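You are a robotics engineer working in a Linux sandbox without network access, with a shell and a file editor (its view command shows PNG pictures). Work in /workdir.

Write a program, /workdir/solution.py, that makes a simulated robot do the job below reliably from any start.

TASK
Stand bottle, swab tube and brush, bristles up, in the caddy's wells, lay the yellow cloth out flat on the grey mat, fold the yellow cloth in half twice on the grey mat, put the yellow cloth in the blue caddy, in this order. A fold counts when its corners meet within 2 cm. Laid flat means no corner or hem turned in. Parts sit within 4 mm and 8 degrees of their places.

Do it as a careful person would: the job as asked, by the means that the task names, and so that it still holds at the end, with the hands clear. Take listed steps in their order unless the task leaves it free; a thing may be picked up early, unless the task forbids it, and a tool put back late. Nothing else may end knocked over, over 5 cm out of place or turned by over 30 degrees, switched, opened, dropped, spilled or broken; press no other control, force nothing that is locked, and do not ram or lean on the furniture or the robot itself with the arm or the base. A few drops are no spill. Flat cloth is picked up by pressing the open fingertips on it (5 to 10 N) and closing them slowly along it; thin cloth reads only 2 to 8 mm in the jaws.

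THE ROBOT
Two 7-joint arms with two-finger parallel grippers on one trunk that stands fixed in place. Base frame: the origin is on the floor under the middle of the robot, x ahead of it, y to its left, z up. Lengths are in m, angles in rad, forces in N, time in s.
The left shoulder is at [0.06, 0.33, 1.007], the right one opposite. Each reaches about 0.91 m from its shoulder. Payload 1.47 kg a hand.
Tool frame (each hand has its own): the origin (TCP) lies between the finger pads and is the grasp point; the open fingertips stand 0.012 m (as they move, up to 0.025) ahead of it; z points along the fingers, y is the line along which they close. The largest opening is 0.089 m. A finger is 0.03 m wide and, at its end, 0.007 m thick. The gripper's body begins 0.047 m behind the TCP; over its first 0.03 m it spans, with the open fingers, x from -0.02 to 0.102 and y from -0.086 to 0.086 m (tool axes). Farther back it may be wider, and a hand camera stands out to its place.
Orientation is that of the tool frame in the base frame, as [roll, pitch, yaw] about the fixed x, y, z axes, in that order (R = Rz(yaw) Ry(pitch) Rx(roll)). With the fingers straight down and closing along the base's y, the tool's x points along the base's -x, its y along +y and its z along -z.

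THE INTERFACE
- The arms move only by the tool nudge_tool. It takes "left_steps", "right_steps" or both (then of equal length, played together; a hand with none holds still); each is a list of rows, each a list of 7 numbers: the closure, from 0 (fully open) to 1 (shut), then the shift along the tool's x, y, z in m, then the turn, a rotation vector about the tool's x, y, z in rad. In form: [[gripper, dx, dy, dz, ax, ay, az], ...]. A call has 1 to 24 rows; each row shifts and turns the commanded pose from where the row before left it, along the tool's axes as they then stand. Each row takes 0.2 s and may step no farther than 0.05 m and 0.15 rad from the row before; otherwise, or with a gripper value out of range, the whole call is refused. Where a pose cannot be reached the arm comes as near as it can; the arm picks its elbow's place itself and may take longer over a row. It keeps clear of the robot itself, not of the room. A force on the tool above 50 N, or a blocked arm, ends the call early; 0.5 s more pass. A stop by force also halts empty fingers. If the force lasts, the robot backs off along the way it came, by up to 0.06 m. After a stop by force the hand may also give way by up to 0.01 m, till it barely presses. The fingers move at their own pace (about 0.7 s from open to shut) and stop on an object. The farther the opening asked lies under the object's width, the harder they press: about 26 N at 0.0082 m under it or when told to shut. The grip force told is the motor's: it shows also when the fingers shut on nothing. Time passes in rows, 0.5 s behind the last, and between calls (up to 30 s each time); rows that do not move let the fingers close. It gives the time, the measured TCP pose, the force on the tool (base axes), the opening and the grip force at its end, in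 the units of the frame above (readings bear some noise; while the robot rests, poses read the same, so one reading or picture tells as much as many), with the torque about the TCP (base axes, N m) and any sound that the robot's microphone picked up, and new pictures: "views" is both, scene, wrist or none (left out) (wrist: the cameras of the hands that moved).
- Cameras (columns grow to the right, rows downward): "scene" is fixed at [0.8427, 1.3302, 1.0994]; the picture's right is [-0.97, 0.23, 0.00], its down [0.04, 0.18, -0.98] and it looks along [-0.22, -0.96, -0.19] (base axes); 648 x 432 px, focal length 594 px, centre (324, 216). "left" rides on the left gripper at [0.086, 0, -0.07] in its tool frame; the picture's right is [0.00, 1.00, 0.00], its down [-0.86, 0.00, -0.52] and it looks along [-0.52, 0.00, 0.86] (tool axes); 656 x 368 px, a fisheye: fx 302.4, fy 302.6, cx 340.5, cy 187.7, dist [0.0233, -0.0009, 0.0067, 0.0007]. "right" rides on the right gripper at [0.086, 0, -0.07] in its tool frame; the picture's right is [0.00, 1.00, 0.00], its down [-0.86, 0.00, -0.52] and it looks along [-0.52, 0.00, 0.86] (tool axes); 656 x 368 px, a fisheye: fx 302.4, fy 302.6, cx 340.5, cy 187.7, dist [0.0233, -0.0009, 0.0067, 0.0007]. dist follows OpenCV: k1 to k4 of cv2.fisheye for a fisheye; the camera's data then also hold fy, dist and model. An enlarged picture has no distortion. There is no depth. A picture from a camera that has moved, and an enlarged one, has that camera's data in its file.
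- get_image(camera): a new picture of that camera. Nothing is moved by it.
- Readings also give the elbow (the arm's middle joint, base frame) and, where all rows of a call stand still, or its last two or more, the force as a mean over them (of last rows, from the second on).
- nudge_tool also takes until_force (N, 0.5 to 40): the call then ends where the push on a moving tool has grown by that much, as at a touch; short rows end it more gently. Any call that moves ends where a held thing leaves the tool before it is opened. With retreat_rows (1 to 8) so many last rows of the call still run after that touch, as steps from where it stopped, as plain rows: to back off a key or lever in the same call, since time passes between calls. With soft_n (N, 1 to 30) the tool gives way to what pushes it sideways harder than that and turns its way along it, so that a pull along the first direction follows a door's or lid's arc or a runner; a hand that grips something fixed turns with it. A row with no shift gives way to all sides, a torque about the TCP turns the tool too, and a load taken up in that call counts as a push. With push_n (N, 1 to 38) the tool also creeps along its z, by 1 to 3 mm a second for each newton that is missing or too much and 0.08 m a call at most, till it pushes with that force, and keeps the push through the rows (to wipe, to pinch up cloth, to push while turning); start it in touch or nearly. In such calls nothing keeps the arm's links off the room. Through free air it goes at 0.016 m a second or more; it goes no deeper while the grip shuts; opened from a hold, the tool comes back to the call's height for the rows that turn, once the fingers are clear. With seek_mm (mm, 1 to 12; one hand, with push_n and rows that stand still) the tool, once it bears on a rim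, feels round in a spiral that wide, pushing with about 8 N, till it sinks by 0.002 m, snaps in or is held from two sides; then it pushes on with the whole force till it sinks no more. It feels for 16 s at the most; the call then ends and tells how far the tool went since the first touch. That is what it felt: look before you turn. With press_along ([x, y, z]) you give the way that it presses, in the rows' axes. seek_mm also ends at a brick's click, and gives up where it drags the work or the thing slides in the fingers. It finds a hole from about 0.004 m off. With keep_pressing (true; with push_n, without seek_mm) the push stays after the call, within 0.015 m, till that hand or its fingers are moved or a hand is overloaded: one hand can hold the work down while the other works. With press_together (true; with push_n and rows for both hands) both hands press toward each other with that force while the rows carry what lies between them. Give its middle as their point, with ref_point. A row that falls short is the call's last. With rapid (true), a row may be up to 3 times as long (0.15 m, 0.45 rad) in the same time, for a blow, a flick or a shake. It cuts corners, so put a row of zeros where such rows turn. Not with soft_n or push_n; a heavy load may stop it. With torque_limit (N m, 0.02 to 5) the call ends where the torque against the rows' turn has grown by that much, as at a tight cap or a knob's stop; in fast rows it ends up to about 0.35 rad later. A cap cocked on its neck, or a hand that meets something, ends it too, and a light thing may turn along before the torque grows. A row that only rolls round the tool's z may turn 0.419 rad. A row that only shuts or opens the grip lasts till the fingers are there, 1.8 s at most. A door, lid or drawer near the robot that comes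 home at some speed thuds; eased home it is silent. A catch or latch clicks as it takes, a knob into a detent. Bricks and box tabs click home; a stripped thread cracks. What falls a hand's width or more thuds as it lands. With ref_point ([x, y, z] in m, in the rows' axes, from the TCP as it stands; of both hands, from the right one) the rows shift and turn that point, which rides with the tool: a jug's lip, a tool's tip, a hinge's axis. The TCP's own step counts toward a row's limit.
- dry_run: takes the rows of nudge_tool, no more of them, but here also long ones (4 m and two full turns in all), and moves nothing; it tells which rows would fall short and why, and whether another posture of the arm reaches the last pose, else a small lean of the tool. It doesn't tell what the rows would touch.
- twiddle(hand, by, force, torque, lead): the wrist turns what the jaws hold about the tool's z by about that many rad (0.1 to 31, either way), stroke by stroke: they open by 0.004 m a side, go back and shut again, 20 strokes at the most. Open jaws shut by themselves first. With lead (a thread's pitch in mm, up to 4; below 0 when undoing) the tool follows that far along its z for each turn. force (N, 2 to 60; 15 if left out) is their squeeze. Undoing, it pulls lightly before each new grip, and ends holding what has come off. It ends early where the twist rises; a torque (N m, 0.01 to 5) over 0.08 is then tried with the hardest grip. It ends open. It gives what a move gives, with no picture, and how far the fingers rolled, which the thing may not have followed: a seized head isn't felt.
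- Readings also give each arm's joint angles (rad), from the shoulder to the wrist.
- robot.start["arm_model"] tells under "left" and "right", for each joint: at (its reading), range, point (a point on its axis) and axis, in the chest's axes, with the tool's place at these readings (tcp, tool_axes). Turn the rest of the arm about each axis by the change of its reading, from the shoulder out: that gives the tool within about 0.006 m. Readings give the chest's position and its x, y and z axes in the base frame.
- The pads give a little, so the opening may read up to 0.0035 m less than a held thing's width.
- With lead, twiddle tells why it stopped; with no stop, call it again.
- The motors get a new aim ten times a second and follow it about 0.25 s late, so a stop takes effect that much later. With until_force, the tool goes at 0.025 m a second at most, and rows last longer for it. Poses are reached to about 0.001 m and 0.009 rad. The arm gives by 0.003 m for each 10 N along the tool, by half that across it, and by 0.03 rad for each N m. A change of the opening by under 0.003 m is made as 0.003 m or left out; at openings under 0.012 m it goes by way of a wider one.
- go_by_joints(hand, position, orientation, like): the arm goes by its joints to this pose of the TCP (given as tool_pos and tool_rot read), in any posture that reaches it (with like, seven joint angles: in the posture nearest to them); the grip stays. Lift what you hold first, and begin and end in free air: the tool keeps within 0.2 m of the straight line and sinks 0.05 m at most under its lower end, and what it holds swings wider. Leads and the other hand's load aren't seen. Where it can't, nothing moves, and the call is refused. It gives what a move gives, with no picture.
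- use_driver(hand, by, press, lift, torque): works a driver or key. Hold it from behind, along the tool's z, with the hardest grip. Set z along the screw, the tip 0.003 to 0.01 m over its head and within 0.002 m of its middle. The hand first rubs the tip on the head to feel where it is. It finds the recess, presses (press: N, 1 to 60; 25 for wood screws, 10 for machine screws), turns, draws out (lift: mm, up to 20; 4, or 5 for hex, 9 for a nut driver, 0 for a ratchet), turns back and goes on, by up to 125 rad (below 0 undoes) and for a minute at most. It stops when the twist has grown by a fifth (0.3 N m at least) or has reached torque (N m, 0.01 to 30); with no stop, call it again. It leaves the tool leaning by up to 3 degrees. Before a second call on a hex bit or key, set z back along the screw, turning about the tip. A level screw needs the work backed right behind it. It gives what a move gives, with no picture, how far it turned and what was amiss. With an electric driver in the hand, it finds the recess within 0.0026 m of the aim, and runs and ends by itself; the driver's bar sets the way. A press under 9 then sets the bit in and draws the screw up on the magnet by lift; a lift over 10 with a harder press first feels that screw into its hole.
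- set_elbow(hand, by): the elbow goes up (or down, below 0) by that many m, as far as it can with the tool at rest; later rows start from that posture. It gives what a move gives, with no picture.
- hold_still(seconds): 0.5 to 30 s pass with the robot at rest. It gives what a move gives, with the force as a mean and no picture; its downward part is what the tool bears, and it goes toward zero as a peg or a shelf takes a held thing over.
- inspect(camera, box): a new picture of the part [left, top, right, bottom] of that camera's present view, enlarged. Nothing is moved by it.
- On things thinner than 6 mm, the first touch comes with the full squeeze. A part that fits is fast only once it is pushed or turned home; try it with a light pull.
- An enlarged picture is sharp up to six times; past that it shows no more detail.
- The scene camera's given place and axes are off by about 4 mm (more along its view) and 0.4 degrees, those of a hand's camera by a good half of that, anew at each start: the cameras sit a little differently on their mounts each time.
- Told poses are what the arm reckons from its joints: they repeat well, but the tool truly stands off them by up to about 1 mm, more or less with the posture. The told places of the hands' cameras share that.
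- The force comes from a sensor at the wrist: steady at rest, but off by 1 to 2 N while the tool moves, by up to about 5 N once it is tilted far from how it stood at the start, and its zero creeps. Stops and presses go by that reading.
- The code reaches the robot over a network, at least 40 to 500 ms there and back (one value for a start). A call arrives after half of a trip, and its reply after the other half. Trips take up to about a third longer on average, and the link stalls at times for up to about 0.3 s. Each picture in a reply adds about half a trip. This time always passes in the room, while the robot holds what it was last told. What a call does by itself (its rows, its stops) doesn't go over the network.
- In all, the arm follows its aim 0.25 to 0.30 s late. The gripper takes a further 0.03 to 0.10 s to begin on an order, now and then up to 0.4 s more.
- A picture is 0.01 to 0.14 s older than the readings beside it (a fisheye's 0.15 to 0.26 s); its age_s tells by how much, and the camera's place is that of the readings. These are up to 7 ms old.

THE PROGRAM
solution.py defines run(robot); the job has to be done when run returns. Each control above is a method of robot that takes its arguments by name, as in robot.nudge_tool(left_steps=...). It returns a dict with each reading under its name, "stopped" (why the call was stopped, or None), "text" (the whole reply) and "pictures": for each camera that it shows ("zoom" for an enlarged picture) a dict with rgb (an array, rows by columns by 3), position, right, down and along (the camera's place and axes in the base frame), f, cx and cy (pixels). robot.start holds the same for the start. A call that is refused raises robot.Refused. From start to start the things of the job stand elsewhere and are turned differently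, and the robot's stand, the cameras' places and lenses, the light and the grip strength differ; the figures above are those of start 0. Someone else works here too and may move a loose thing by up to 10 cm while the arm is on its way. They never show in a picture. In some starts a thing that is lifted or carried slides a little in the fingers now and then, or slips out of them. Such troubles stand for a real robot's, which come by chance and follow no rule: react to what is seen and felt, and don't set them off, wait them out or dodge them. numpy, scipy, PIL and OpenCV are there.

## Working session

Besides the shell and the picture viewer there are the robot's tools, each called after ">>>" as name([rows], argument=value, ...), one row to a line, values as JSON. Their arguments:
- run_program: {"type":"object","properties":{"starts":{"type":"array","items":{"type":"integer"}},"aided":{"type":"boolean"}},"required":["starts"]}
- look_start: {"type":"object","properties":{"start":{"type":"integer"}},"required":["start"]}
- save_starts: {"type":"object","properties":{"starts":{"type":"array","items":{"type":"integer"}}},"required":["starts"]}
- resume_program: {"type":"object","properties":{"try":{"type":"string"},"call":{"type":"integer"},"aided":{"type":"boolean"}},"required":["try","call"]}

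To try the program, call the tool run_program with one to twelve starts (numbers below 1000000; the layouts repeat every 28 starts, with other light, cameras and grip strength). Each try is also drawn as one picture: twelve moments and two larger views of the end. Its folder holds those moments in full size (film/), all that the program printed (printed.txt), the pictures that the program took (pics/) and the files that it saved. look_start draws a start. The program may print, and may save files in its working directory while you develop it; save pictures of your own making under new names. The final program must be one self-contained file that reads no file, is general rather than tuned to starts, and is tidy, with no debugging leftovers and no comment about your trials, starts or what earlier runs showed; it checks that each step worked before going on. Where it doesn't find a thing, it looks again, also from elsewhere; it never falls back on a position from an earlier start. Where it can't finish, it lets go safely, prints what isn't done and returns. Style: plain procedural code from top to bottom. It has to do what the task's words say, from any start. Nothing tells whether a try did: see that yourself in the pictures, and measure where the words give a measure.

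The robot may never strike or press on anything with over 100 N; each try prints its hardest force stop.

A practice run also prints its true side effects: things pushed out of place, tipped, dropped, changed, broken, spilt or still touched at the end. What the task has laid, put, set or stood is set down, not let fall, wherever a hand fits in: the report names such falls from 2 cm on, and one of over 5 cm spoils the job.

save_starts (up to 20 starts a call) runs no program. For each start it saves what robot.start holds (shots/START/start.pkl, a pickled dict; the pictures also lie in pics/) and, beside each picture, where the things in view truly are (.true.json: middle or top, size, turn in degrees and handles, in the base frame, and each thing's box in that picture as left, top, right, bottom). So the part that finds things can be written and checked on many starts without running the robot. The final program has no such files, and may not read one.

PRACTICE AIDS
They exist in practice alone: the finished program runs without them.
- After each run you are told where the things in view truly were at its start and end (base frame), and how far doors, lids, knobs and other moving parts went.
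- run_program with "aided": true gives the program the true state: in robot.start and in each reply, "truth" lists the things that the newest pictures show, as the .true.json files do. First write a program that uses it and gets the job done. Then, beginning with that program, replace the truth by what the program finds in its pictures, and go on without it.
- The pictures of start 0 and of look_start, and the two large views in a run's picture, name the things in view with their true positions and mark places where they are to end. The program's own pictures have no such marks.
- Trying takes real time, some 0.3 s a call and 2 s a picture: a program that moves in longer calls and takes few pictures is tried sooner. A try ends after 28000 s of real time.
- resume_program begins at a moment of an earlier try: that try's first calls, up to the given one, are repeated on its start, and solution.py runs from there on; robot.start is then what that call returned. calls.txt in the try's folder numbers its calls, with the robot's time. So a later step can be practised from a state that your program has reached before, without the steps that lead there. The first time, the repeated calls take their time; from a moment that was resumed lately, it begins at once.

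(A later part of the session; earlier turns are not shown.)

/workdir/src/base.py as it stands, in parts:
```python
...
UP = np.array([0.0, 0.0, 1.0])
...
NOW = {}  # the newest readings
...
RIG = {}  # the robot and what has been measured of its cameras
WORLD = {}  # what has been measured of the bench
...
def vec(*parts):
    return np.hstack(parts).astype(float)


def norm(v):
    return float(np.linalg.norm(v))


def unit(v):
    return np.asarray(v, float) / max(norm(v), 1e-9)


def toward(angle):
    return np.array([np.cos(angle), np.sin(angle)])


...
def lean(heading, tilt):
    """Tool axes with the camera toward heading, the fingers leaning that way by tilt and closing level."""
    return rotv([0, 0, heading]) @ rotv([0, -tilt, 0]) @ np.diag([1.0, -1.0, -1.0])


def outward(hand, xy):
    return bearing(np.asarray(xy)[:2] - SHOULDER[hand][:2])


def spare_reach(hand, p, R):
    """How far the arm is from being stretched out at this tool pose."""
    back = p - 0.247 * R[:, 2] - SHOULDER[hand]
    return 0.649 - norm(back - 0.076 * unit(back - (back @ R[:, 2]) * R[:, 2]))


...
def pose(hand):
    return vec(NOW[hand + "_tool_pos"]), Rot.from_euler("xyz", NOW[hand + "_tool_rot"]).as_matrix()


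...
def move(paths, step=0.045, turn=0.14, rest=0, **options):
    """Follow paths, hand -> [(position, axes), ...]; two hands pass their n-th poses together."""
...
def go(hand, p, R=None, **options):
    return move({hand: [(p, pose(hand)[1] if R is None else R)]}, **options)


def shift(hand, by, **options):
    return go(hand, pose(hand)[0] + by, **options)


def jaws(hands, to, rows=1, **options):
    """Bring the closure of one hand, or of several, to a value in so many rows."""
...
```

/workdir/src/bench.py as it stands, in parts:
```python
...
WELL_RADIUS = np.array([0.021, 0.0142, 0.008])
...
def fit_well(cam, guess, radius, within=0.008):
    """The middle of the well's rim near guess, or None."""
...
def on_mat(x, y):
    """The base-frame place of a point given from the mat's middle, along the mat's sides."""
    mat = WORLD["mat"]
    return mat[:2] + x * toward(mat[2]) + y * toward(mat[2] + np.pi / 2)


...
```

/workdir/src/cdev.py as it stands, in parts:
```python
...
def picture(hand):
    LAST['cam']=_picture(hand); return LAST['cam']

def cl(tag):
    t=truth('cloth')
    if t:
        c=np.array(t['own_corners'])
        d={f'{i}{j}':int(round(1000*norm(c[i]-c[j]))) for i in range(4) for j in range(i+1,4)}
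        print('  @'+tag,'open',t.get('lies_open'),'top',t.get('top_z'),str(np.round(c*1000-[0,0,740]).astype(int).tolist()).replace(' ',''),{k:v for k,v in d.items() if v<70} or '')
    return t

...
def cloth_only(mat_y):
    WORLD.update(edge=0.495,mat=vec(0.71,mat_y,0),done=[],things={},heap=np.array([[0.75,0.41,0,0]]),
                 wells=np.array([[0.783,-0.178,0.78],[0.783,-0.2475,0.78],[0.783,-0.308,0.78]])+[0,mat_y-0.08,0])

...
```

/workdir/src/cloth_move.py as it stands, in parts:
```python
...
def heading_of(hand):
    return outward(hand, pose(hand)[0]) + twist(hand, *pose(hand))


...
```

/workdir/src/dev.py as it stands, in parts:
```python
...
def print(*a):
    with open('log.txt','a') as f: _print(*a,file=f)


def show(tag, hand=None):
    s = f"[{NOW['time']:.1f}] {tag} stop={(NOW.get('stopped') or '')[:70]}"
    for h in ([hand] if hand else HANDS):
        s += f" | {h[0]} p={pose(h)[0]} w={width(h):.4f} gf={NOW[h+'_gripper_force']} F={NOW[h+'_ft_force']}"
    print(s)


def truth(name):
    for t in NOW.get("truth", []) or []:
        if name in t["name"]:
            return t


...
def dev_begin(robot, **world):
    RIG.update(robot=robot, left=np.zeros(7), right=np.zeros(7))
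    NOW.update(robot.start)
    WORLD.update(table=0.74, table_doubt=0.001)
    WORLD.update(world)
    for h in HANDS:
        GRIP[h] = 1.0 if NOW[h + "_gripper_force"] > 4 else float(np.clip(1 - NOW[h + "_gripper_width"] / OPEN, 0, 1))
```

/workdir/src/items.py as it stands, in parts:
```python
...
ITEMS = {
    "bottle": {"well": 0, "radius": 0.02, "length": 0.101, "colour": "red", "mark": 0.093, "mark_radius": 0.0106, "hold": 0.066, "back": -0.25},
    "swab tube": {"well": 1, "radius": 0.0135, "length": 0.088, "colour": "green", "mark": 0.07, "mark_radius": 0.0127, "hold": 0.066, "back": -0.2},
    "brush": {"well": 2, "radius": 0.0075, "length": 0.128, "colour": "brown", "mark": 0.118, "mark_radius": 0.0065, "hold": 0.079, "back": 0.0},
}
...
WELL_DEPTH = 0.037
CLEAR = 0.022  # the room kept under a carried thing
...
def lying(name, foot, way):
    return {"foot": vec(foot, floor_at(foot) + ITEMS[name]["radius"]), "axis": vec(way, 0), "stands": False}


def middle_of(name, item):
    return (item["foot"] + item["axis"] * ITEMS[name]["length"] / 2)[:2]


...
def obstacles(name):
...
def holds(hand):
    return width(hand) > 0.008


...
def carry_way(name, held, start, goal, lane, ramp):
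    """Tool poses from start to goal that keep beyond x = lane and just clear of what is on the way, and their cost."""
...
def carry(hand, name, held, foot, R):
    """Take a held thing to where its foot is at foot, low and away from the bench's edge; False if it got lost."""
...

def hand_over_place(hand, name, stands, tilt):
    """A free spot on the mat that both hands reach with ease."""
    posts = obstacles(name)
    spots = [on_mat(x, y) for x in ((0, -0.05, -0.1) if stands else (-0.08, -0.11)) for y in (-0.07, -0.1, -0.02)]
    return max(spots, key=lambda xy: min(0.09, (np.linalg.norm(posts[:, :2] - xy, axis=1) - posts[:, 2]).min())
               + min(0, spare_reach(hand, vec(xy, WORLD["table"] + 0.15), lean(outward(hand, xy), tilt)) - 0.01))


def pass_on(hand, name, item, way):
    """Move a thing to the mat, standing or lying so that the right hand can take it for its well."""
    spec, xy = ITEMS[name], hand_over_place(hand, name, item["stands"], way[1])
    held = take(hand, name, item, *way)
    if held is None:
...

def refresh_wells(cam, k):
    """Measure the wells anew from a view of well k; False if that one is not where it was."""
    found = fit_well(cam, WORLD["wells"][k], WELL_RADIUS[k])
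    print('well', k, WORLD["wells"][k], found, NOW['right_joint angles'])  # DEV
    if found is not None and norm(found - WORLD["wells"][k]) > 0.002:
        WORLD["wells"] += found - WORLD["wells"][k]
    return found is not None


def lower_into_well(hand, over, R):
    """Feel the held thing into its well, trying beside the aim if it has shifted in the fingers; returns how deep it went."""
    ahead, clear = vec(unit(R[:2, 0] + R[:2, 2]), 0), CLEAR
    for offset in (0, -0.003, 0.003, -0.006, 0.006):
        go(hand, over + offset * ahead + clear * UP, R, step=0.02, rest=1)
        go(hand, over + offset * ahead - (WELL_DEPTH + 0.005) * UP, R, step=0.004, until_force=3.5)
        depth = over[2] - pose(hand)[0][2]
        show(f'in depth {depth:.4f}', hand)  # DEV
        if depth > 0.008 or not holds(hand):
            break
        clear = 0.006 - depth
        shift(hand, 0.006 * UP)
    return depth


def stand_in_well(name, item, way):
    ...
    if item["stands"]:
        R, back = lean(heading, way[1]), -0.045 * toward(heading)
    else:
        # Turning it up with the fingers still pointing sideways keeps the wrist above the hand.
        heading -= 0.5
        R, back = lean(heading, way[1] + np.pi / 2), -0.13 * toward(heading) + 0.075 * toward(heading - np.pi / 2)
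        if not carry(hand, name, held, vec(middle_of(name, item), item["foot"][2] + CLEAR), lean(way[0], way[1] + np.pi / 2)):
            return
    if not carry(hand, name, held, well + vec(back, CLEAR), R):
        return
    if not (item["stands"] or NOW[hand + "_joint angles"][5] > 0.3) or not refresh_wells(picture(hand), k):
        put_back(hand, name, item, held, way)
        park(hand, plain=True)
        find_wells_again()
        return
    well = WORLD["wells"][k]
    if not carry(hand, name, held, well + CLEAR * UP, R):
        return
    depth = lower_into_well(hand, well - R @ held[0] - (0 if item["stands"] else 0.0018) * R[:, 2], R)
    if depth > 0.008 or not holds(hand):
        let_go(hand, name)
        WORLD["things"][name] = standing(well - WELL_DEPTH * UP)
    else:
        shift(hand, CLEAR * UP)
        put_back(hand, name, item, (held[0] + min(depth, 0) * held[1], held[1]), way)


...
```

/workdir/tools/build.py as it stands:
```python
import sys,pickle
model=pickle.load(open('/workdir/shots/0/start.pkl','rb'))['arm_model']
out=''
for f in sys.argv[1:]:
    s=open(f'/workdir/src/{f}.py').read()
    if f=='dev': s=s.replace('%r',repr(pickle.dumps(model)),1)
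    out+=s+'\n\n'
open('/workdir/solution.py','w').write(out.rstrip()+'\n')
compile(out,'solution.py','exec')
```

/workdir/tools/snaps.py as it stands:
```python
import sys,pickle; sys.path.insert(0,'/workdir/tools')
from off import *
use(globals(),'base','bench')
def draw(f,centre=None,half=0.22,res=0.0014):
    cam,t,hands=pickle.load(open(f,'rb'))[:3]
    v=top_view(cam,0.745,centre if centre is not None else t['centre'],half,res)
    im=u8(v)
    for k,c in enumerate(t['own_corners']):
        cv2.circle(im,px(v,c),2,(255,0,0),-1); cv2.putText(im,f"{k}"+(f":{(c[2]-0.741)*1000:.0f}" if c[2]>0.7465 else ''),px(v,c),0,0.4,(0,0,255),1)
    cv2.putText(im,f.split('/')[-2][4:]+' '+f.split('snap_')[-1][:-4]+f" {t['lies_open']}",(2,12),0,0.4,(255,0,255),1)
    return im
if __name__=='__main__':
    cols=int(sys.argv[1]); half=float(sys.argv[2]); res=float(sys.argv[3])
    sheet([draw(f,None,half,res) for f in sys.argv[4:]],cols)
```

```bash
cd /workdir && grep -E " 27[0-9]\.[0-9] s" runs/059_start11/calls.txt | tr '\n' ';'; cat > src/e7.py <<'EOF'
def tr(tag):
    picture('right'); b,c=truth('brush'),[t for t in NOW['truth'] if 'caddy' in t['name']]
    print('   ',tag,b and (b['centre'],b['tilt'],b.get('foot_top_z')),[(t.get('centre') or t.get('top'),t['yaw']) for t in c][-1:])

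def run(robot):
    dev_begin(robot); t0=_tm.time(); cloth_only(0.08); hand='right'
    RIG[hand]=vec(0.0001,0,-0.0008,0.0022,-0.001,-0.0005,0.0039)
    tr('start'); R=pose(hand)[1]; print(R, NOW['truth'])
    over=vec(0.7648,-0.2982,0.881-0.022)+vec(0.002,-0.001,0)
    down=(-UP@R).tolist()
    def up():
        shift(hand,(over[2]+0.008-pose(hand)[0][2])*UP,step=0.008)
    go(hand,over+0.022*UP,R,step=0.02,rest=1); tr('over')
    for off in ((0,0),(0.002,0),(0,0.002),(-0.002,0),(0,-0.002),(0.0035,0),(0,0.0035),(-0.0035,0),(0,-0.0035)):
        aim=over+vec(off,0)
        go(hand,aim+0.008*UP,R,step=0.01,rest=1); f0=vec(NOW['right_ft_force'])
        go(hand,aim-0.012*UP,R,step=0.004,until_force=3.5); d=over[2]-pose(hand)[0][2]
        print(off,f'depth {d:.4f}',vec(NOW['right_ft_force'])-f0, pose(hand)[0]-aim); tr('touch')
        if d<0.008:
            t=NOW['time']
            jaws(hand,1.0,rows=3,push_n=8,seek_mm=5,press_along=down)
            print('   seek',round(NOW['time']-t,1),f'depth {over[2]-pose(hand)[0][2]:.4f}',pose(hand)[0]-over,NOW['text'][:260]); tr('seek')
        up()
    print('real',_tm.time()-t0)
EOF
python3 tools/build.py base bench items cloth_see cloth_move dev cdev e7
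```

```text
135 275.3 s nudge_tool;136 275.6 s get_image;137 279.3 s nudge_tool;
```

>>> resume_program(try="059_start11", call=135, aided=true)

```text
start 11: the program ran to its end; ended at 438 s after 55 calls; force stops 0; side effects: kit brush is still touched; picture: runs/060_start11/film.png
truly, at the start (base frame, m): flux cleaner bottle middle [0.548, 0.312, 0.79], turned 16.0 degrees; swab tube middle [0.701, 0.574, 0.784], turned -40.0 degrees; flux brush middle [0.544, 0.473, 0.747], turned 171.0 degrees; yellow cloth middle [0.774, 0.381, 0.759], its own corners [[0.803, 0.418, 0.741], [0.856, 0.328, 0.741], [0.83, 0.313, 0.746], [0.647, 0.42, 0.741]], 29% lying open; grey mat top [0.71, 0.08, 0.742], turned -90.0 degrees; blue caddy top [0.647, -0.24, 0.744], turned -90.0 degrees; blue caddy middle [0.675, -0.24, 0.76], turned -90.0 degrees
truly, at the end (base frame, m): flux cleaner bottle middle [0.779, -0.171, 0.794], turned -21.0 degrees; swab tube middle [0.78, -0.241, 0.788], turned -105.0 degrees; flux brush middle [0.782, -0.302, 0.851], turned -162.0 degrees; yellow cloth middle [0.774, 0.381, 0.759], its own corners [[0.803, 0.418, 0.741], [0.856, 0.328, 0.741], [0.83, 0.313, 0.746], [0.647, 0.42, 0.741]], 29% lying open; grey mat top [0.71, 0.08, 0.742], turned -90.0 degrees; blue caddy top [0.643, -0.237, 0.744], turned -89.0 degrees; blue caddy middle [0.671, -0.236, 0.76], turned -89.0 degrees
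```

```bash
cd /workdir; sed 's/  */ /g' runs/060_start11/log.txt | cut -c1-420 | tail -n +4
```

```text
 [ 1. -0.0001 0.0001]] [{'name': 'flux cleaner bottle', 'centre': [0.781, -0.178, 0.794], 'size': [0.04, 0.04, 0.101], 'yaw': -23.0, 'tilt': 0, 'foot_top_z': [0.744, 0.845]}, {'name': 'swab tube', 'centre': [0.782, -0.247, 0.788], 'size': [0.027, 0.027, 0.088], 'yaw': -107.0, 'tilt': 0, 'foot_top_z': [0.744, 0.832]}, {'name': 'flux brush', 'centre': [0.634, -0.316, 0.865], 'size': [0.015, 0.015, 0.128], 'yaw': -163.0
 over ([0.782, -0.307, 0.864], 0, [0.8, 0.928]) [([0.674, -0.24, 0.76], -90.0)]
(0, 0) depth 0.0120 [-0.1 -0.2 0.1] [-0.0007 -0.0011 -0.012 ]
 touch ([0.782, -0.308, 0.831], 0, [0.767, 0.895]) [([0.674, -0.24, 0.76], -90.0)]
(0.002, 0) depth -0.0005 [0.5 0. 0.7] [ 0.0005 -0.0006 0.0005]
 touch ([0.785, -0.308, 0.843], 0, [0.779, 0.907]) [([0.674, -0.24, 0.76], -90.0)]
 seek 5.0 depth 0.0344 [ 0.0032 -0.0002 -0.0344] time: 292.1
left_tool_pos: [0.4999, 0.4993, 1.0019]
left_tool_rot: [-3.135, -0.544, -0.004]
left_ft_force: [0.3, -0.1, 0.5]
left_mean force: [0.12, -0.15, 0.42]
left_moment: [0.02, 0.08, 0.01]
left_gripper_width: 0.0324
left_gripper_force: 0.0
left_joint angle
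 seek ([0.786, -0.308, 0.808], 0, [0.744, 0.872]) [([0.676, -0.242, 0.76], -89.0)]
(0, 0.002) depth 0.0011 [ 0.1 0.1 -0.2] [ 0.001 -0.0004 -0.0011]
 touch ([0.784, -0.306, 0.841], 0, [0.777, 0.905]) [([0.675, -0.241, 0.76], -89.0)]
 seek 20.1 depth 0.0347 [ 0.0063 -0.0011 -0.0347] time: 317.8
left_tool_pos: [0.4998, 0.4994, 1.0019]
left_tool_rot: [-3.135, -0.544, -0.004]
left_ft_force: [0.2, -0.2, 0.3]
left_mean force: [0.14, -0.19, 0.34]
left_moment: [0.02, 0.05, 0.02]
left_gripper_width: 0.0324
left_gripper_force: 0.1
left_joint angle
 seek ([0.789, -0.308, 0.808], 1, [0.744, 0.872]) [([0.679, -0.242, 0.76], -88.0)]
(-0.002, 0) depth -0.0013 [-0.4 -0.2 0.6] [0.0003 0.0001 0.0013]
 touch ([0.781, -0.307, 0.844], 0, [0.78, 0.908]) [([0.678, -0.244, 0.76], -89.0)]
 seek 8.0 depth 0.0349 [-0.0015 -0.0033 -0.0349] time: 331.4
left_tool_pos: [0.4999, 0.4993, 1.0019]
left_tool_rot: [-3.135, -0.544, -0.004]
left_ft_force: [-0.1, -0.2, 0.3]
left_mean force: [0.06, -0.13, 0.26]
left_moment: [0.03, 0.01, 0.02]
left_gripper_width: 0.0324
left_gripper_force: 0.1
left_joint angl
 seek ([0.781, -0.311, 0.808], 1, [0.744, 0.872]) [([0.673, -0.243, 0.76], -91.0)]
(0, -0.002) depth 0.0001 [0.2 0.2 0. ] [ 0.0005 -0.0003 -0.0001]
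 touch ([0.783, -0.31, 0.842], 1, [0.778, 0.906]) [([0.674, -0.242, 0.76], -90.0)]
 seek 20.1 depth 0.0349 [ 0.0022 0.0036 -0.0349] time: 357.2
left_tool_pos: [0.4997, 0.4994, 1.002]
left_tool_rot: [-3.135, -0.544, -0.004]
left_ft_force: [0.3, 0.0, 0.2]
left_mean force: [0.21, -0.05, 0.21]
left_moment: [-0.01, 0.05, -0.01]
left_gripper_width: 0.0324
left_gripper_force: 0.1
left_joint angle
 seek ([0.786, -0.304, 0.808], 0, [0.744, 0.872]) [([0.675, -0.239, 0.76], -88.0)]
(0.0035, 0) depth 0.0013 [0.2 0.1 0. ] [ 0.0004 0.0006 -0.0013]
 touch ([0.786, -0.307, 0.842], 1, [0.778, 0.906]) [([0.675, -0.24, 0.76], -88.0)]
 seek 20.0 depth 0.0351 [ 0.0072 0.0069 -0.0351] time: 382.5
left_tool_pos: [0.4997, 0.4994, 1.002]
left_tool_rot: [-3.135, -0.544, -0.004]
left_ft_force: [0.4, 0.0, 0.1]
left_mean force: [0.29, -0.01, 0.29]
left_moment: [-0.01, 0.06, 0.0]
left_gripper_width: 0.0324
left_gripper_force: 0.1
left_joint angles:
 seek ([0.79, -0.3, 0.808], 0, [0.744, 0.872]) [([0.677, -0.238, 0.76], -87.0)]
(0, 0.0035) depth -0.0010 [-0.1 -0.2 1.1] [ 0.0005 -0.0007 0.001 ]
 touch ([0.783, -0.304, 0.844], 0, [0.78, 0.908]) [([0.677, -0.238, 0.76], -87.0)]
 seek 7.5 depth 0.0349 [ 0.0017 0.0076 -0.0349] time: 395.5
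left_tool_pos: [0.4999, 0.4993, 1.0019]
left_tool_rot: [-3.135, -0.544, -0.004]
left_ft_force: [0.2, -0.2, 0.1]
left_mean force: [0.22, -0.14, 0.2]
left_moment: [0.02, 0.04, 0.02]
left_gripper_width: 0.0324
left_gripper_force: 0.1
left_joint angles
 seek ([0.784, -0.3, 0.808], 0, [0.744, 0.872]) [([0.674, -0.236, 0.76], -88.0)]
(-0.0035, 0) depth -0.0012 [-0.3 -0.1 0.9] [ 0.0007 -0.0005 0.0012]
 touch ([0.78, -0.308, 0.844], 0, [0.78, 0.908]) [([0.674, -0.236, 0.76], -88.0)]
 seek 10.5 depth 0.0350 [-0.001 0.0052 -0.035 ] time: 411.5
left_tool_pos: [0.4999, 0.4993, 1.0019]
left_tool_rot: [-3.135, -0.544, -0.004]
left_ft_force: [-0.1, 0.0, 0.4]
left_mean force: [0.23, -0.09, 0.26]
left_moment: [0.0, 0.02, 0.0]
left_gripper_width: 0.0324
left_gripper_force: 0.1
left_joint angles:
 seek ([0.782, -0.302, 0.808], 1, [0.744, 0.872]) [([0.671, -0.236, 0.76], -89.0)]
(0, -0.0035) depth -0.0010 [ 0.1 -0.3 1. ] [0.0006 0.0006 0.001 ]
 touch ([0.783, -0.31, 0.844], 1, [0.78, 0.908]) [([0.671, -0.236, 0.76], -89.0)]
 seek 18.7 depth 0.0348 [-0.001 0.0051 -0.0348] time: 435.6
left_tool_pos: [0.4999, 0.4993, 1.0019]
left_tool_rot: [-3.135, -0.544, -0.004]
left_ft_force: [0.0, 0.1, 0.2]
left_mean force: [0.2, 0.0, 0.34]
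left_moment: [-0.01, 0.02, -0.01]
left_gripper_width: 0.0324
left_gripper_force: 0.0
left_joint angles:
 seek ([0.781, -0.302, 0.808], 1, [0.744, 0.872]) [([0.671, -0.236, 0.76], -89.0)]
real 307.1262812614441
```

```bash
cd /workdir && for s in 8 9 7; do echo == $s; sed -n '/done swab/,/done brush/p' runs/059_start$s/log.txt | grep -vE "caddy box|in well|done|in depth" | sed 's/stop= | //; s/stop=stopped.*| /STOP /; s/ w=.*//; s/  */ /g' | cut -c1-110; done; cat > src/e8.py <<'EOF'
def run(robot):
    dev_begin(robot); t0=_tm.time(); cloth_only(0.13); hand='right'; name='bottle'
    WORLD['heap']=np.zeros((0,4))
    p,R=pose(hand); heading=heading_of(hand); print(p,heading,outward(hand,p),NOW['right_joint angles'],NOW['right_elbow'], spare_reach(hand,p,R))
    item=lying(name,vec(0.6262,0.0693)-0.0505*toward(heading),toward(heading))
    held=((item["foot"] - p+CLEAR*UP) @ R * [1, 0, 1], unit(item["axis"] @ R * [1, 0, 1]))
    goal=(vec(middle_of(name, item), item["foot"][2] + CLEAR), lean(heading, -0.25 + np.pi / 2))
    goal=(goal[0]-goal[1]@held[0],goal[1])
    ways = [carry_way(name, held, pose(hand), goal, WORLD["edge"] + lane, ramp) for lane in (0, 0.08, 0.11, 0.15, 0.2) for ramp in (0.1, 0.5)]
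    way = min(ways, key=lambda w: w[1] + sum(spare_reach(hand, *at) < 0.005 for at in w[0]))[0]
    print([(np.round(w[0],3).tolist(),round(spare_reach(hand,*w),3)) for w in way[:6]])
    move({hand: way + [goal]}, step=0.023, turn=0.09, rest=2)
    print(NOW['text'][-900:]); print(NOW['right_joint angles'])
EOF
python3 tools/build.py base bench items cloth_see cloth_move dev cdev e8
```

```text
== 8
brush [0.548 0.4892] False [0.547, 0.489, 0.747]
[186.3] gripped l p=[0.5525 0.4747 0.7646]
park right [-0.606, -0.515, 0.518, 2.571, 0.588, 0.541, -0.511]
[196.9] carried l p=[0.6403 0.0551 0.7887]
[199.1] set down STOP l p=[0.6399 0.0547 0.7695]
park left [-0.003, -0.351, -0.408, 2.47, 0.168, 0.499, -0.55]
brush [0.6283 0.0593] False [0.627, 0.06, 0.749]
not there {'foot': array([0.5695, 0.0844, 0.7501]), 'axis': array([ 0.9196, -0.3928, 0. ]), 'stands': False, '
brush [ 0.6664 -0.0098] False [0.665, -0.009, 0.75]
[229.2] gripped r p=[ 0.6745 -0.0125 0.7709]
[234.4] carried r p=[0.6341 0.0577 0.7955]
[236.8] set down STOP r p=[0.6343 0.0576 0.7709]
brush [0.6252 0.0597] False [0.623, 0.061, 0.75]
[254.2] gripped r p=[0.6391 0.054 0.7675]
[257.3] carried STOP r p=[0.6322 0.057 0.8228]
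park right [0.101, -0.464, -0.182, 2.595, -0.08, 0.461, -0.021]
brush [0.626 0.0617] False [0.624, 0.062, 0.75]
[277.9] gripped r p=[0.64 0.055 0.7675]
[280.8] carried r p=[0.641 0.0551 0.7901]
[283.2] set down STOP r p=[0.6414 0.0551 0.7676]
brush [0.6277 0.0608] False [0.626, 0.062, 0.749]
[300.4] gripped r p=[0.6418 0.0548 0.7676]
[305.6] carried STOP r p=[0.6157 0.066 0.849 ]
park right [0.941, -0.775, -0.932, 2.527, -0.965, 0.742, 0.618]
brush [0.6701 0.0428] False [0.669, 0.043, 0.75]
[328.4] gripped r p=[0.6791 0.0395 0.7708]
[331.7] carried r p=[0.6353 0.0578 0.7933]
[334.1] set down STOP r p=[0.6358 0.0577 0.7709]
brush [0.6276 0.0609] False [0.626, 0.062, 0.749]
[351.4] gripped r p=[0.6416 0.0552 0.7676]
[357.7] carried r p=[0.6116 0.0684 0.8508]
[365.0] carried r p=[ 0.6165 -0.2703 0.8828]
well 2 [ 0.7823 -0.2582 0.7806] [ 0.7818 -0.2553 0.7806] [1.089, 0.536, -0.682, 2.363, -2.185, 1.107, 3.061]
[368.8] carried r p=[ 0.7658 -0.2492 0.8811]
[396.2] carried r p=[0.6097 0.0674 0.853 ]
[401.5] carried r p=[0.6427 0.0551 0.7899]
[403.8] set down STOP r p=[0.6433 0.0553 0.7677]
brush [0.6293 0.061 ] False [0.628, 0.062, 0.749]
[421.1] gripped r p=[0.6434 0.0557 0.7676]
[427.4] carried r p=[0.6132 0.0687 0.8518]
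[434.8] carried r p=[ 0.6167 -0.2675 0.8818]
well 2 [ 0.7818 -0.2553 0.7806] [ 0.7805 -0.2549 0.7806] [1.068, 0.531, -0.656, 2.361, -2.187, 1.117, 3.061]
[438.6] carried r p=[ 0.7656 -0.249 0.8814]
== 9
brush [0.5445 0.561 ] False [0.547, 0.562, 0.747]
[184.2] gripped l p=[0.5412 0.5474 0.7652]
park right [-0.628, -0.52, 0.543, 2.571, 0.609, 0.541, -0.525]
[194.8] carried l p=[0.6496 0.2054 0.7891]
[197.1] set down STOP l p=[0.6501 0.2051 0.7672]
travel fell short left [0.6485 0.2004 0.8467] [0.5 0.5 1.0008] [1.07, 1.6, -1.826, 1.517, 1.614, 1.82, 3.058]
park left [-0.386, -0.318, -0.033, 2.459, 0.41, 0.529, -0.724]
brush [0.6358 0.2016] False [0.636, 0.2, 0.749]
[223.0] gripped l p=[0.6498 0.2074 0.7672]
[227.5] carried l p=[0.6393 0.0544 0.7892]
[229.8] set down STOP l p=[0.6389 0.0544 0.7672]
park left [-0.274, -0.311, -0.145, 2.452, 0.347, 0.522, -0.684]
brush [0.6252 0.0596] False [0.624, 0.061, 0.749]
[250.4] gripped r p=[0.6385 0.0536 0.7678]
[256.6] carried r p=[0.6091 0.0658 0.8505]
[264.2] carried r p=[ 0.6191 -0.2689 0.8825]
well 2 [ 0.7833 -0.2576 0.7808] [ 0.7817 -0.2584 0.7808] [0.794, 0.452, -0.389, 2.37, -2.243, 1.216, 2.979]
[267.8] carried r p=[ 0.7672 -0.2503 0.8809]
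== 7
brush [0.5483 0.5014] False [0.549, 0.502, 0.747]
[196.7] gripped l p=[0.5446 0.487 0.7652]
park right [-0.709, -0.545, 0.616, 2.564, 0.679, 0.567, -0.574]
[208.4] carried l p=[0.636 0.005 0.7889]
[210.8] set down STOP l p=[0.6363 0.0049 0.7671]
park left [0.178, -0.37, -0.585, 2.463, 0.047, 0.494, -0.466]
brush [0.6237 0.0116] False [0.622, 0.012, 0.749]
[232.4] gripped r p=[0.6372 0.0047 0.7669]
[238.9] carried r p=[0.6086 0.0199 0.8509]
[246.6] carried r p=[ 0.6168 -0.3083 0.8818]
[254.1] carried r p=[0.6088 0.0182 0.8509]
[259.4] carried r p=[0.6373 0.0053 0.7889]
[261.7] set down STOP r p=[0.6371 0.0057 0.7667]
park right [-2.313, 0.679, 2.278, 2.539, -0.836, 0.646, 0.525]
brush [0.6236 0.0136] False [0.622, 0.014, 0.749]
[289.5] gripped r p=[0.6373 0.0069 0.767 ]
[295.9] carried r p=[0.6088 0.0222 0.8508]
[303.3] carried r p=[ 0.6184 -0.3079 0.8817]
well 2 [ 0.785 -0.308 0.7802] [ 0.7829 -0.3071 0.7802] [0.794, 0.464, -0.45, 2.374, -2.218, 1.203, 2.99]
[307.4] carried r p=[ 0.7671 -0.2987 0.8817]
```

>>> resume_program(try="059_start1", call=92, aided=true)

```text
start 1: the program ran to its end; ended at 153 s after 1 calls; force stops 0; side effects: kit bottle is still touched; picture: runs/061_start1/film.png
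truly, at the start (base frame, m): flux cleaner bottle middle [0.534, 0.335, 0.79], turned 116.0 degrees; swab tube middle [0.517, 0.615, 0.784], turned 92.0 degrees; flux brush middle [0.568, 0.497, 0.747], turned 179.0 degrees; yellow cloth middle [0.766, 0.458, 0.759], its own corners [[0.808, 0.498, 0.741], [0.788, 0.351, 0.741], [0.794, 0.365, 0.743], [0.644, 0.544, 0.741]], 33% lying open; grey mat top [0.71, 0.13, 0.742], turned -90.0 degrees; blue caddy top [0.647, -0.19, 0.744], turned -90.0 degrees; blue caddy middle [0.675, -0.19, 0.76], turned -90.0 degrees
truly, at the end (base frame, m): flux cleaner bottle middle [0.638, 0.064, 0.832], turned 52.0 degrees; swab tube middle [0.517, 0.615, 0.784], turned 92.0 degrees; flux brush middle [0.568, 0.497, 0.747], turned 179.0 degrees; yellow cloth middle [0.766, 0.458, 0.759], its own corners [[0.808, 0.498, 0.741], [0.788, 0.351, 0.741], [0.794, 0.365, 0.743], [0.644, 0.544, 0.741]], 33% lying open; grey mat top [0.71, 0.13, 0.742], turned -90.0 degrees; blue caddy top [0.647, -0.19, 0.744], turned -90.0 degrees; blue caddy middle [0.675, -0.19, 0.76], turned -90.0 degrees
```

```bash
cd /workdir && cat runs/061_start1/log.txt | cut -c1-700
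```

```text
[0.6406 0.0634 0.796 ] -0.3890329636081584 0.5955165015255486 [0.52, 1.063, 0.161, 0.913, -0.161, 1.18, 1.051] [0.3, -0.183, 1.104] 0.02195081932433851
[([0.641, 0.063, 0.802], 0.022), ([0.64, 0.064, 0.807], 0.033), ([0.64, 0.064, 0.812], 0.045), ([0.639, 0.064, 0.817], 0.056), ([0.638, 0.065, 0.821], 0.066), ([0.637, 0.065, 0.825], 0.075)]
time: 153.1
left_tool_pos: [0.5, 0.5005, 1.0005]
left_tool_rot: [-3.138, -0.55, -0.007]
left_ft_force: [0.0, 0.3, 0.1]
left_mean force: [-0.03, 0.34, 0.07]
left_moment: [-0.04, -0.01, -0.04]
left_gripper_width: 0.0576
left_gripper_force: 0.0
left_joint angles: [-0.48, -0.316, 0.054, 2.456, 0.468, 0.539, -0.777]
left_elbow: [0.025, 0.3078, 1.3021]
right_tool_pos: [0.6304, 0.0674, 0.8515]
right_tool_rot: [-3.131, -1.323, -0.396]
right_ft_force: [-0.2, -0.1, 0.5]
right_mean force: [-0.07, -0.32, 0.61]
right_moment: [0.11, 0.26, 0.06]
right_gripper_width: 0.0387
right_gripper_force: 27.8
right_joint angles: [1.299, 0.955, -0.569, 1.525, -1.234, 0.899, 2.307]
right_elbow: [0.159, -0.083, 1.1399]
right joints allow a turn about the tool's z of: [1.92, -5.411]
chest position: [0.0, 0.0001, 1.007]
chest axes: [[1.0, 0.0, 0.0], [0.0, 1.0, 0.0], [0.0, 0.0, 1.0]]
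[1.299, 0.955, -0.569, 1.525, -1.234, 0.899, 2.307]
```

```bash
cd /workdir && python3 - <<'EOF'
import re
s=open('src/items.py').read()
def swap(name, new):
    global s
    m=re.search(r'^def '+name+r'\(.*?(?=^def |^# -----|\Z)', s, re.S|re.M)
    assert m, name
    s=s[:m.start()]+new.strip('\n')+'\n\n\n'+s[m.end():]
swap('hand_over_place','''
def hand_over_place(hand, name, stands, tilt):
    """A free spot on the mat that this hand reaches with ease, and the right one too with its grip for the well."""
    posts = obstacles(name)

    def merit(xy):
        leans = {hand: lean(outward(hand, xy), tilt)}, {"right": lean(outward("right", xy) - 1.0, 0.5 if stands else ITEMS[name]["back"])}
        reach = [spare_reach(h, vec(xy, WORLD["table"] + z), R) for way in leans for h, R in way.items() for z in (0.035, 0.15 if stands else 0.09)]
        return min(0.07, (np.linalg.norm(posts[:, :2] - xy, axis=1) - posts[:, 2]).min()) + 2 * min(0, min(reach) - 0.025)

    return max((on_mat(x, y) for x in ((0, -0.05, -0.1) if stands else (-0.08, -0.11)) for y in (-0.07, -0.1, -0.13, -0.02)), key=merit)
''')
swap('refresh_wells','''
def refresh_wells(cam, k, slack):
    """Measure the wells anew from a view of well k, if it has moved by more than slack; False if it is not near where it was."""
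    found = fit_well(cam, WORLD["wells"][k], WELL_RADIUS[k])
    print('well', k, WORLD["wells"][k], found, NOW['right_joint angles'])  # DEV
    if found is not None and norm(found - WORLD["wells"][k]) > slack:
        WORLD["wells"] += found - WORLD["wells"][k]
    return found is not None
''')
swap('lower_into_well','''
def lower_into_well(hand, over, R):
    """Lower the held thing from over its well, and feel round for the hole if it bears on the rim; returns how deep it went."""
    go(hand, vec(over[:2], pose(hand)[0][2]), R, step=0.02, rest=2)
    if not holds(hand):
        return 0.0
    go(hand, over - (WELL_DEPTH + 0.005) * UP, R, step=0.004, until_force=3.5)
    show(f'in depth {over[2] - pose(hand)[0][2]:.4f}', hand)  # DEV
    if holds(hand) and over[2] - pose(hand)[0][2] < 0.008:
        jaws(hand, 1.0, rows=3, push_n=8, seek_mm=6, press_along=(-UP @ R).tolist())
        show(f'in depth {over[2] - pose(hand)[0][2]:.4f} seek', hand)  # DEV
        if over[2] - pose(hand)[0][2] > 0.008:
            WORLD["wells"][:, :2] += (pose(hand)[0] - over)[:2] / 2
    return over[2] - pose(hand)[0][2]
''')
s=s.replace('''    if not carry(hand, name, held, well + vec(back, CLEAR), R):
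        return
    if not (item["stands"] or NOW[hand + "_joint angles"][5] > 0.3) or not refresh_wells(picture(hand), k):''',
'''    if not carry(hand, name, held, well + vec(back, CLEAR + 0.008), R):
        return
    if not (item["stands"] or NOW[hand + "_joint angles"][5] > 0.3) or not refresh_wells(picture(hand), k, 0.002 if item["stands"] else 0.0035):''')
s=s.replace('''    if not carry(hand, name, held, well + CLEAR * UP, R):
        return
    depth = lower''','''    depth = lower''')
open('src/items.py','w').write(s)
EOF
cat > tools/cl.sh <<'EOF'
#!/bin/bash
# cl.sh RUN START [from-pattern] : the cloth part of a log, short
sed -n '/done brush/,$p' runs/$1_start$2/log.txt | grep -vE "^park|caddy box|moment|pressed|nipped|hover|^\[.*done|in well" | sed -E 's/stop= \| //; s/np.float64//g; s/array//g; s/open [0-9.]* top [0-9.]* //; s/ gf=[^|]*//g; s/0\.([0-9]{3})[0-9]+/.\1/g; s/  */ /g' | tr -d "'" | cut -c1-${3:-150}
EOF
chmod +x tools/cl.sh; tools/cl.sh 059 5 | grep -E "LOOK|flat|strokes|pair|span|first|@" | head -70
```

```text
 @01o [[784,443,1],[841,381,17],[837,345,27],[653,420,1]] {12: 38}
LOOK folds 0 area 0.290 t=274
 first [.630 .426] 2.5
 @02k [[697,113,3],[722,-31,8],[589,128,3],[765,288,4]] 
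 span 0.220 pull 2.00
 @03o [[820,236,3],[849,-34,8],[559,-46,16],[595,195,3]] 
LOOK folds 0 area 0.838 t=350
 flat? [.248 .295 .276 .270] dent .031 skew .020 margin .015 [2.5, 0.9, 9.6, 5.1]
 strokes [([ 4., -20.]), ([ 6., -19.]), ([16., 4.]), ([-14., 29.])]
 @04o [[818,235,3],[849,-34,8],[561,-63,5],[596,189,3]] 
LOOK folds 0 area 0.849 t=371
 flat? [.255 .293 .275 .278] dent .032 skew .028 margin .016 [1.2, 1.2, 10.2, 4.5]
 strokes [([ 0., -4.]), ([ 6., -19.]), ([17., 5.]), ([-7., 38.])]
 @05o [[818,235,3],[849,-34,8],[562,-64,5],[595,188,4]] 
LOOK folds 0 area 0.849 t=394
 flat? [.255 .291 .275 0.279 ] dent .031 skew .028 margin .016 [1.1, 1.0, 9.7, 4.3]
 strokes [([-1., -3.]), ([ 6., -19.]), ([17., 4.]), ([-6., 39.])]
 @06o [[818,235,3],[849,-34,8],[561,-65,5],[594,187,4]] 
LOOK folds 0 area 0.851 t=417
 flat? [.255 .292 0.275 .279] dent .031 skew .029 margin .017 [1.1, 1.0, 10.2, 4.5]
 pair [.550 .188] [ .562 -.066] 4.5 1.1 False
 span 0.231 pull 1.30
 @07o [[825,260,4],[857,-22,8],[566,-44,18],[575,212,3]] 
LOOK folds 0 area 0.891 t=470
 flat? [.274 .295 .284 .257] dent .024 skew .031 margin -.004 [1.8, 0.8, 7.0, 5.6]
 strokes [([ -5., -21.]), ([ -2., -31.]), ([ 10., -17.]), ([-32., 2.])]
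 @08o [[816,256,3],[856,-18,8],[561,-56,7],[548,212,3]] 
LOOK folds 0 area 0.917 t=491
 flat? [.281 .299 .283 .290] dent .019 skew .016 margin -.007 [1.1, 1.0, 4.4, 2.3]
 strokes [([ -1., -11.]), ([ -0., -35.]), ([ 17., -20.]), ([7., 6.])]
 @09o [[832,246,3],[859,-48,8],[562,-63,7],[566,204,3]] 
LOOK folds 0 area 0.932 t=516
 flat? [.277 0.299 .294 .277] dent .022 skew .008 margin .011 [0.9, 1.1, 4.2, 3.3]
 strokes [([ 1., -5.]), ([-0., -5.]), ([13., -1.]), ([-8., 15.])]
 @10o [[829,249,6],[858,-44,8],[563,-64,7],[561,207,3]] 
LOOK folds 0 area 0.935 t=536
 flat? [.281 .298 .294 .281] dent .023 skew .009 margin .006 [0.9, 1.0, 6.3, 2.8]
 pair [.552 .216] [ .564 -0.065 ] 2.8 0.9 False
 span 0.251 pull 3.00
 @11o [[843,252,4],[859,-44,8],[567,-59,12],[573,209,3]] 
LOOK folds 0 area 0.990 t=589
 flat? [.267 .297 .299 .297] dent .025 skew .024 margin .001 [1.5, 1.1, 1.7, 5.1]
 strokes [([-3., -6.]), ([-2., -9.]), ([ 1., -10.]), ([-3., 25.])]
 @12o [[845,252,4],[858,-44,8],[562,-61,7],[570,219,3]] 
LOOK folds 0 area 0.996 t=609
 flat? [.281 .299 .299 .298] dent .017 skew .019 margin .001 [1.1, 1.2, 1.8, 5.1]
 strokes [([ 2., -6.]), ([ 1., -9.]), ([ -1., -10.]), ([-2., 10.])]
 @13o [[845,252,4],[858,-44,8],[562,-61,7],[568,221,3]] 
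LOOK folds 0 area 0.998 t=629
 flat? [.281 .298 .299 .299] dent .019 skew .019 margin .001 [0.8, 1.2, 2.0, 5.6]
 strokes [([ 1., -6.]), ([ 0., -9.]), ([ -1., -11.]), ([-2., 10.])]
 @14o [[845,252,4],[858,-44,8],[563,-62,7],[567,221,3]] 
LOOK folds 0 area 0.999 t=649
 flat? [.279 .298 .300 .299] dent .020 skew .020 margin .000 [0.8, 1.1, 2.0, 5.7]
 pair [.847 .256] [ 0.862 -.043] 2.0 1.1 True
 span 0.248 pull 2.65
 @15o [[848,208,16],[839,-66,9],[554,-73,4],[575,204,3]] 
LOOK folds 0 area 0.988 t=716
 flat? [.279 0.287 .281 .295] dent .017 skew .018 margin .021 [0.3, 7.0, 3.3, 5.5]
 strokes [([-2., 1.]), ([10., -7.]), ([ 1., 10.]), ([-2., 19.])]
 @16o [[854,219,13],[847,-72,8],[554,-73,4],[575,204,3]] 
LOOK folds 0 area 1.003 t=740
 flat? [.299 .295 .296 0.28 ] dent .016 skew .020 margin .021 [0.5, 2.5, 1.6, 5.3]
 strokes [([1., 1.]), ([ 4., -3.]), ([-0., -1.]), ([-18., 1.])]
 @17o [[840,230,12],[846,-62,8],[553,-76,3],[560,205,3]] 
LOOK folds 0 area 1.008 t=761
 flat? [.301 .296 .297 .283] dent .015 skew .016 margin .020 [0.9, 2.5, 1.2, 4.8]
 strokes [([4., 1.]), ([ 6., -1.]), ([ 1., -1.]), ([-13., -3.])]
 @18o [[829,237,12],[846,-54,8],[557,-77,4],[551,201,3]] 
LOOK folds 0 area 1.002 t=781
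```

```bash
cd /workdir && python3 tools/snaps.py 6 0.2 0.0016 runs/059_start5/snap_*.pkl
```

```text
(no output)
```

View /workdir/out/t.jpg

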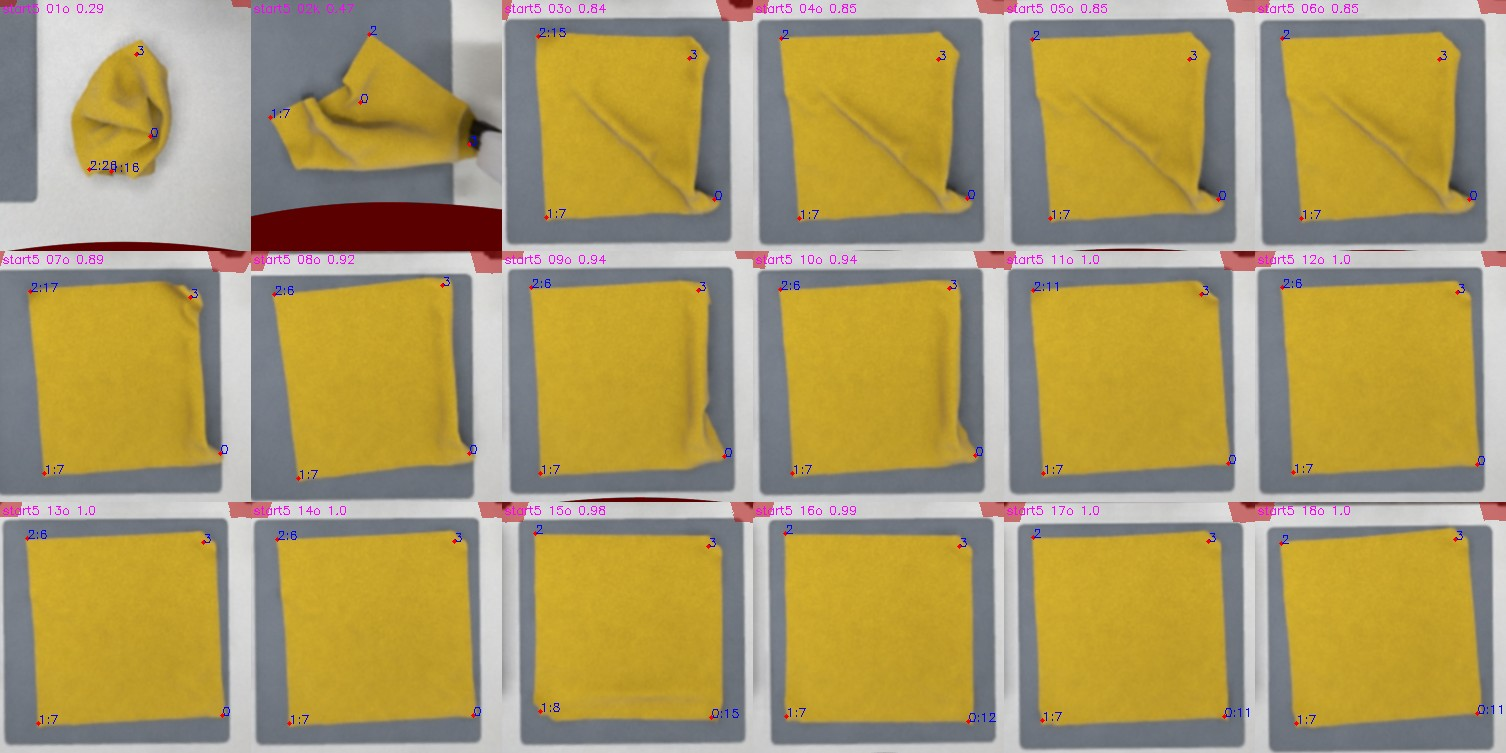

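```bash
cd /workdir && for s in 4 6; do echo == $s; tools/cl.sh 059 $s 200 | sed -n '/LOOK folds 1/,$p' | head -13; done; echo; for s in 0 3 7 8 9 10; do echo == $s; tools/cl.sh 059 $s 200 | sed -n '/LOOK folds 1/,$p' | grep -E "@folded|@patted|folded\?|@end" | sed -E 's/\[\[.*\]\]//' | tr '\n' ' ' | sed 's/  */ /g; s/: /:/g'; echo; done; python3 tools/snaps.py 7 0.2 0.0019 runs/059_start2/snap_*.pkl runs/059_start11/snap_*.pkl
```

```text
== 4
LOOK folds 1 area 0.492 t=403
 folded? 1 [.001 .001] 0.97 ruffle 0.023
 @down [[719,222,13],[707,177,32],[602,80,29],[706,229,3]] {01: 50, 03: 18, 13: 60}
[432.8] down l p=[.691 .196 .789] w=.002| r p=[.577 .187 .795] w=.002
 @folded [[718,232,12],[705,220,19],[610,80,24],[707,237,3]] {01: 19, 03: 15, 13: 23}
 @patted [[718,233,7],[700,253,17],[613,101,24],[707,237,3]] {01: 29, 03: 12, 13: 22}
 @patted [[718,233,7],[700,253,17],[614,102,23],[707,237,3]] {01: 29, 03: 12, 13: 22}
 @06o [[718,233,7],[700,253,17],[614,102,23],[707,237,3]] {01: 29, 03: 12, 13: 22}
LOOK folds 2 area 0.254 t=462
 folded? 2 [.004 0.007 ] 0.938 ruffle 0.211
 pinched left 0.05 .003
 @07o [[781,130,3],[753,275,1],[719,247,14],[819,133,3]] {03: 38, 12: 46}
LOOK folds 0 area 0.323 t=500
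== 6
LOOK folds 1 area 0.498 t=804
 folded? 1 [0.001 .002] 0.979 ruffle 0.025
 @down [[713,173,32],[595,47,26],[713,230,8],[720,216,3]] {02: 62, 03: 52, 23: 16}
[836.3] down l p=[0.693 .191 .788] w=.002| r p=[.576 .182 .796] w=.002
 @folded [[710,216,22],[582,46,10],[713,232,6],[721,220,3]] {02: 23, 03: 22, 23: 15}
 @patted [[708,224,24],[575,55,9],[713,232,8],[720,220,4]] {02: 19, 03: 24, 23: 14}
 @patted [[708,232,18],[575,55,9],[713,231,7],[721,220,3]] {02: 12, 03: 23, 23: 14}
Stopped: dev limit
Not put away: yellow cloth
 @end [[708,232,18],[575,55,9],[713,231,7],[721,220,3]] {02: 12, 03: 23, 23: 14}
real 181.213 sim 864.8

== 0
 folded? 1 [.002 .004] 0.96 ruffle 0.037 @folded {01:15, 02:17, 03:10, 12:6, 13:20, 23:20} @patted {01:15, 02:17, 03:10, 12:6, 13:20, 23:20} @patted {01:14, 02:13, 03:10, 12:6, 13:21, 23:18} folded? 2 [0.006 .002] 0.973 ruffle 0.030 folded? 2 [.003 .001] 0.902 ruffle 0.062 @end {01:12, 02:11, 03:4, 12:3, 13:16, 23:14} 
== 3
 folded? 1 [0.001 0.002] 0.98 ruffle 0.026 @folded {01:17, 02:20, 03:9, 12:13, 13:23, 23:20} @patted {01:19, 02:20, 03:9, 12:13, 13:24, 23:21} @patted {01:19, 02:20, 03:9, 12:12, 13:24, 23:21} folded? 2 [.004 0.007 ] 0.953 ruffle 0.031 folded? 2 [.001 .002] 0.955 ruffle 0.030 @end {01:17, 02:15, 03:7, 12:5, 13:23, 23:20} 
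== 7
 folded? 1 [.002 .002] 0.978 ruffle 0.018 @folded {01:19, 02:23, 03:7, 12:8, 13:21, 23:24} @patted {01:18, 02:23, 03:6, 12:10, 13:20, 23:24} @patted {01:11, 02:13, 03:6, 12:11, 13:14, 23:13} folded? 2 [.005 .000] 0.975 ruffle 0.024 folded? 2 [ 0.005 -.001] 0.951 ruffle 0.022 @end {01:13, 02:13, 03:7, 12:12, 13:17, 23:14} 
== 8
 folded? 1 [.003 0.006 ] 0.968 ruffle 0.021 @folded {01:23, 02:22, 03:8, 12:9, 13:27, 23:27} @patted {01:24, 02:20, 03:8, 12:10, 13:27, 23:25} @patted {01:24, 02:21, 03:7, 12:6, 13:28, 23:26} folded? 2 [.008 .008] 0.96 ruffle 0.023 folded? 2 [.002 .007] 0.955 ruffle 0.032 @end {01:24, 02:21, 03:8, 12:6, 13:29, 23:27} 
== 9
 folded? 1 [.002 .003] 0.978 ruffle 0.027 @folded {01:12, 02:19, 03:9, 12:11, 13:16, 23:20} @patted {01:10, 02:18, 03:9, 12:11, 13:15, 23:18} @patted {01:8, 02:13, 03:9, 12:10, 13:13, 23:13} folded? 2 [.004 .001] 0.979 ruffle 0.027 folded? 2 [ .002 -.001] 0.962 ruffle 0.025 @end {01:6, 02:10, 03:5, 12:10, 13:9, 23:10} 
== 10
 folded? 1 [.002 .001] 0.969 ruffle 0.028 @folded {01:18, 02:23, 03:9, 12:6, 13:19, 23:23} @patted {01:19, 02:22, 03:9, 12:5, 13:20, 23:23} @patted {01:19, 02:15, 03:8, 12:6, 13:23, 23:19} folded? 2 [.005 .005] 0.959 ruffle 0.032 folded? 2 [.006 .001] 0.931 ruffle 0.035 @end {01:20, 02:16, 03:10, 12:9, 13:27, 23:22} 
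```

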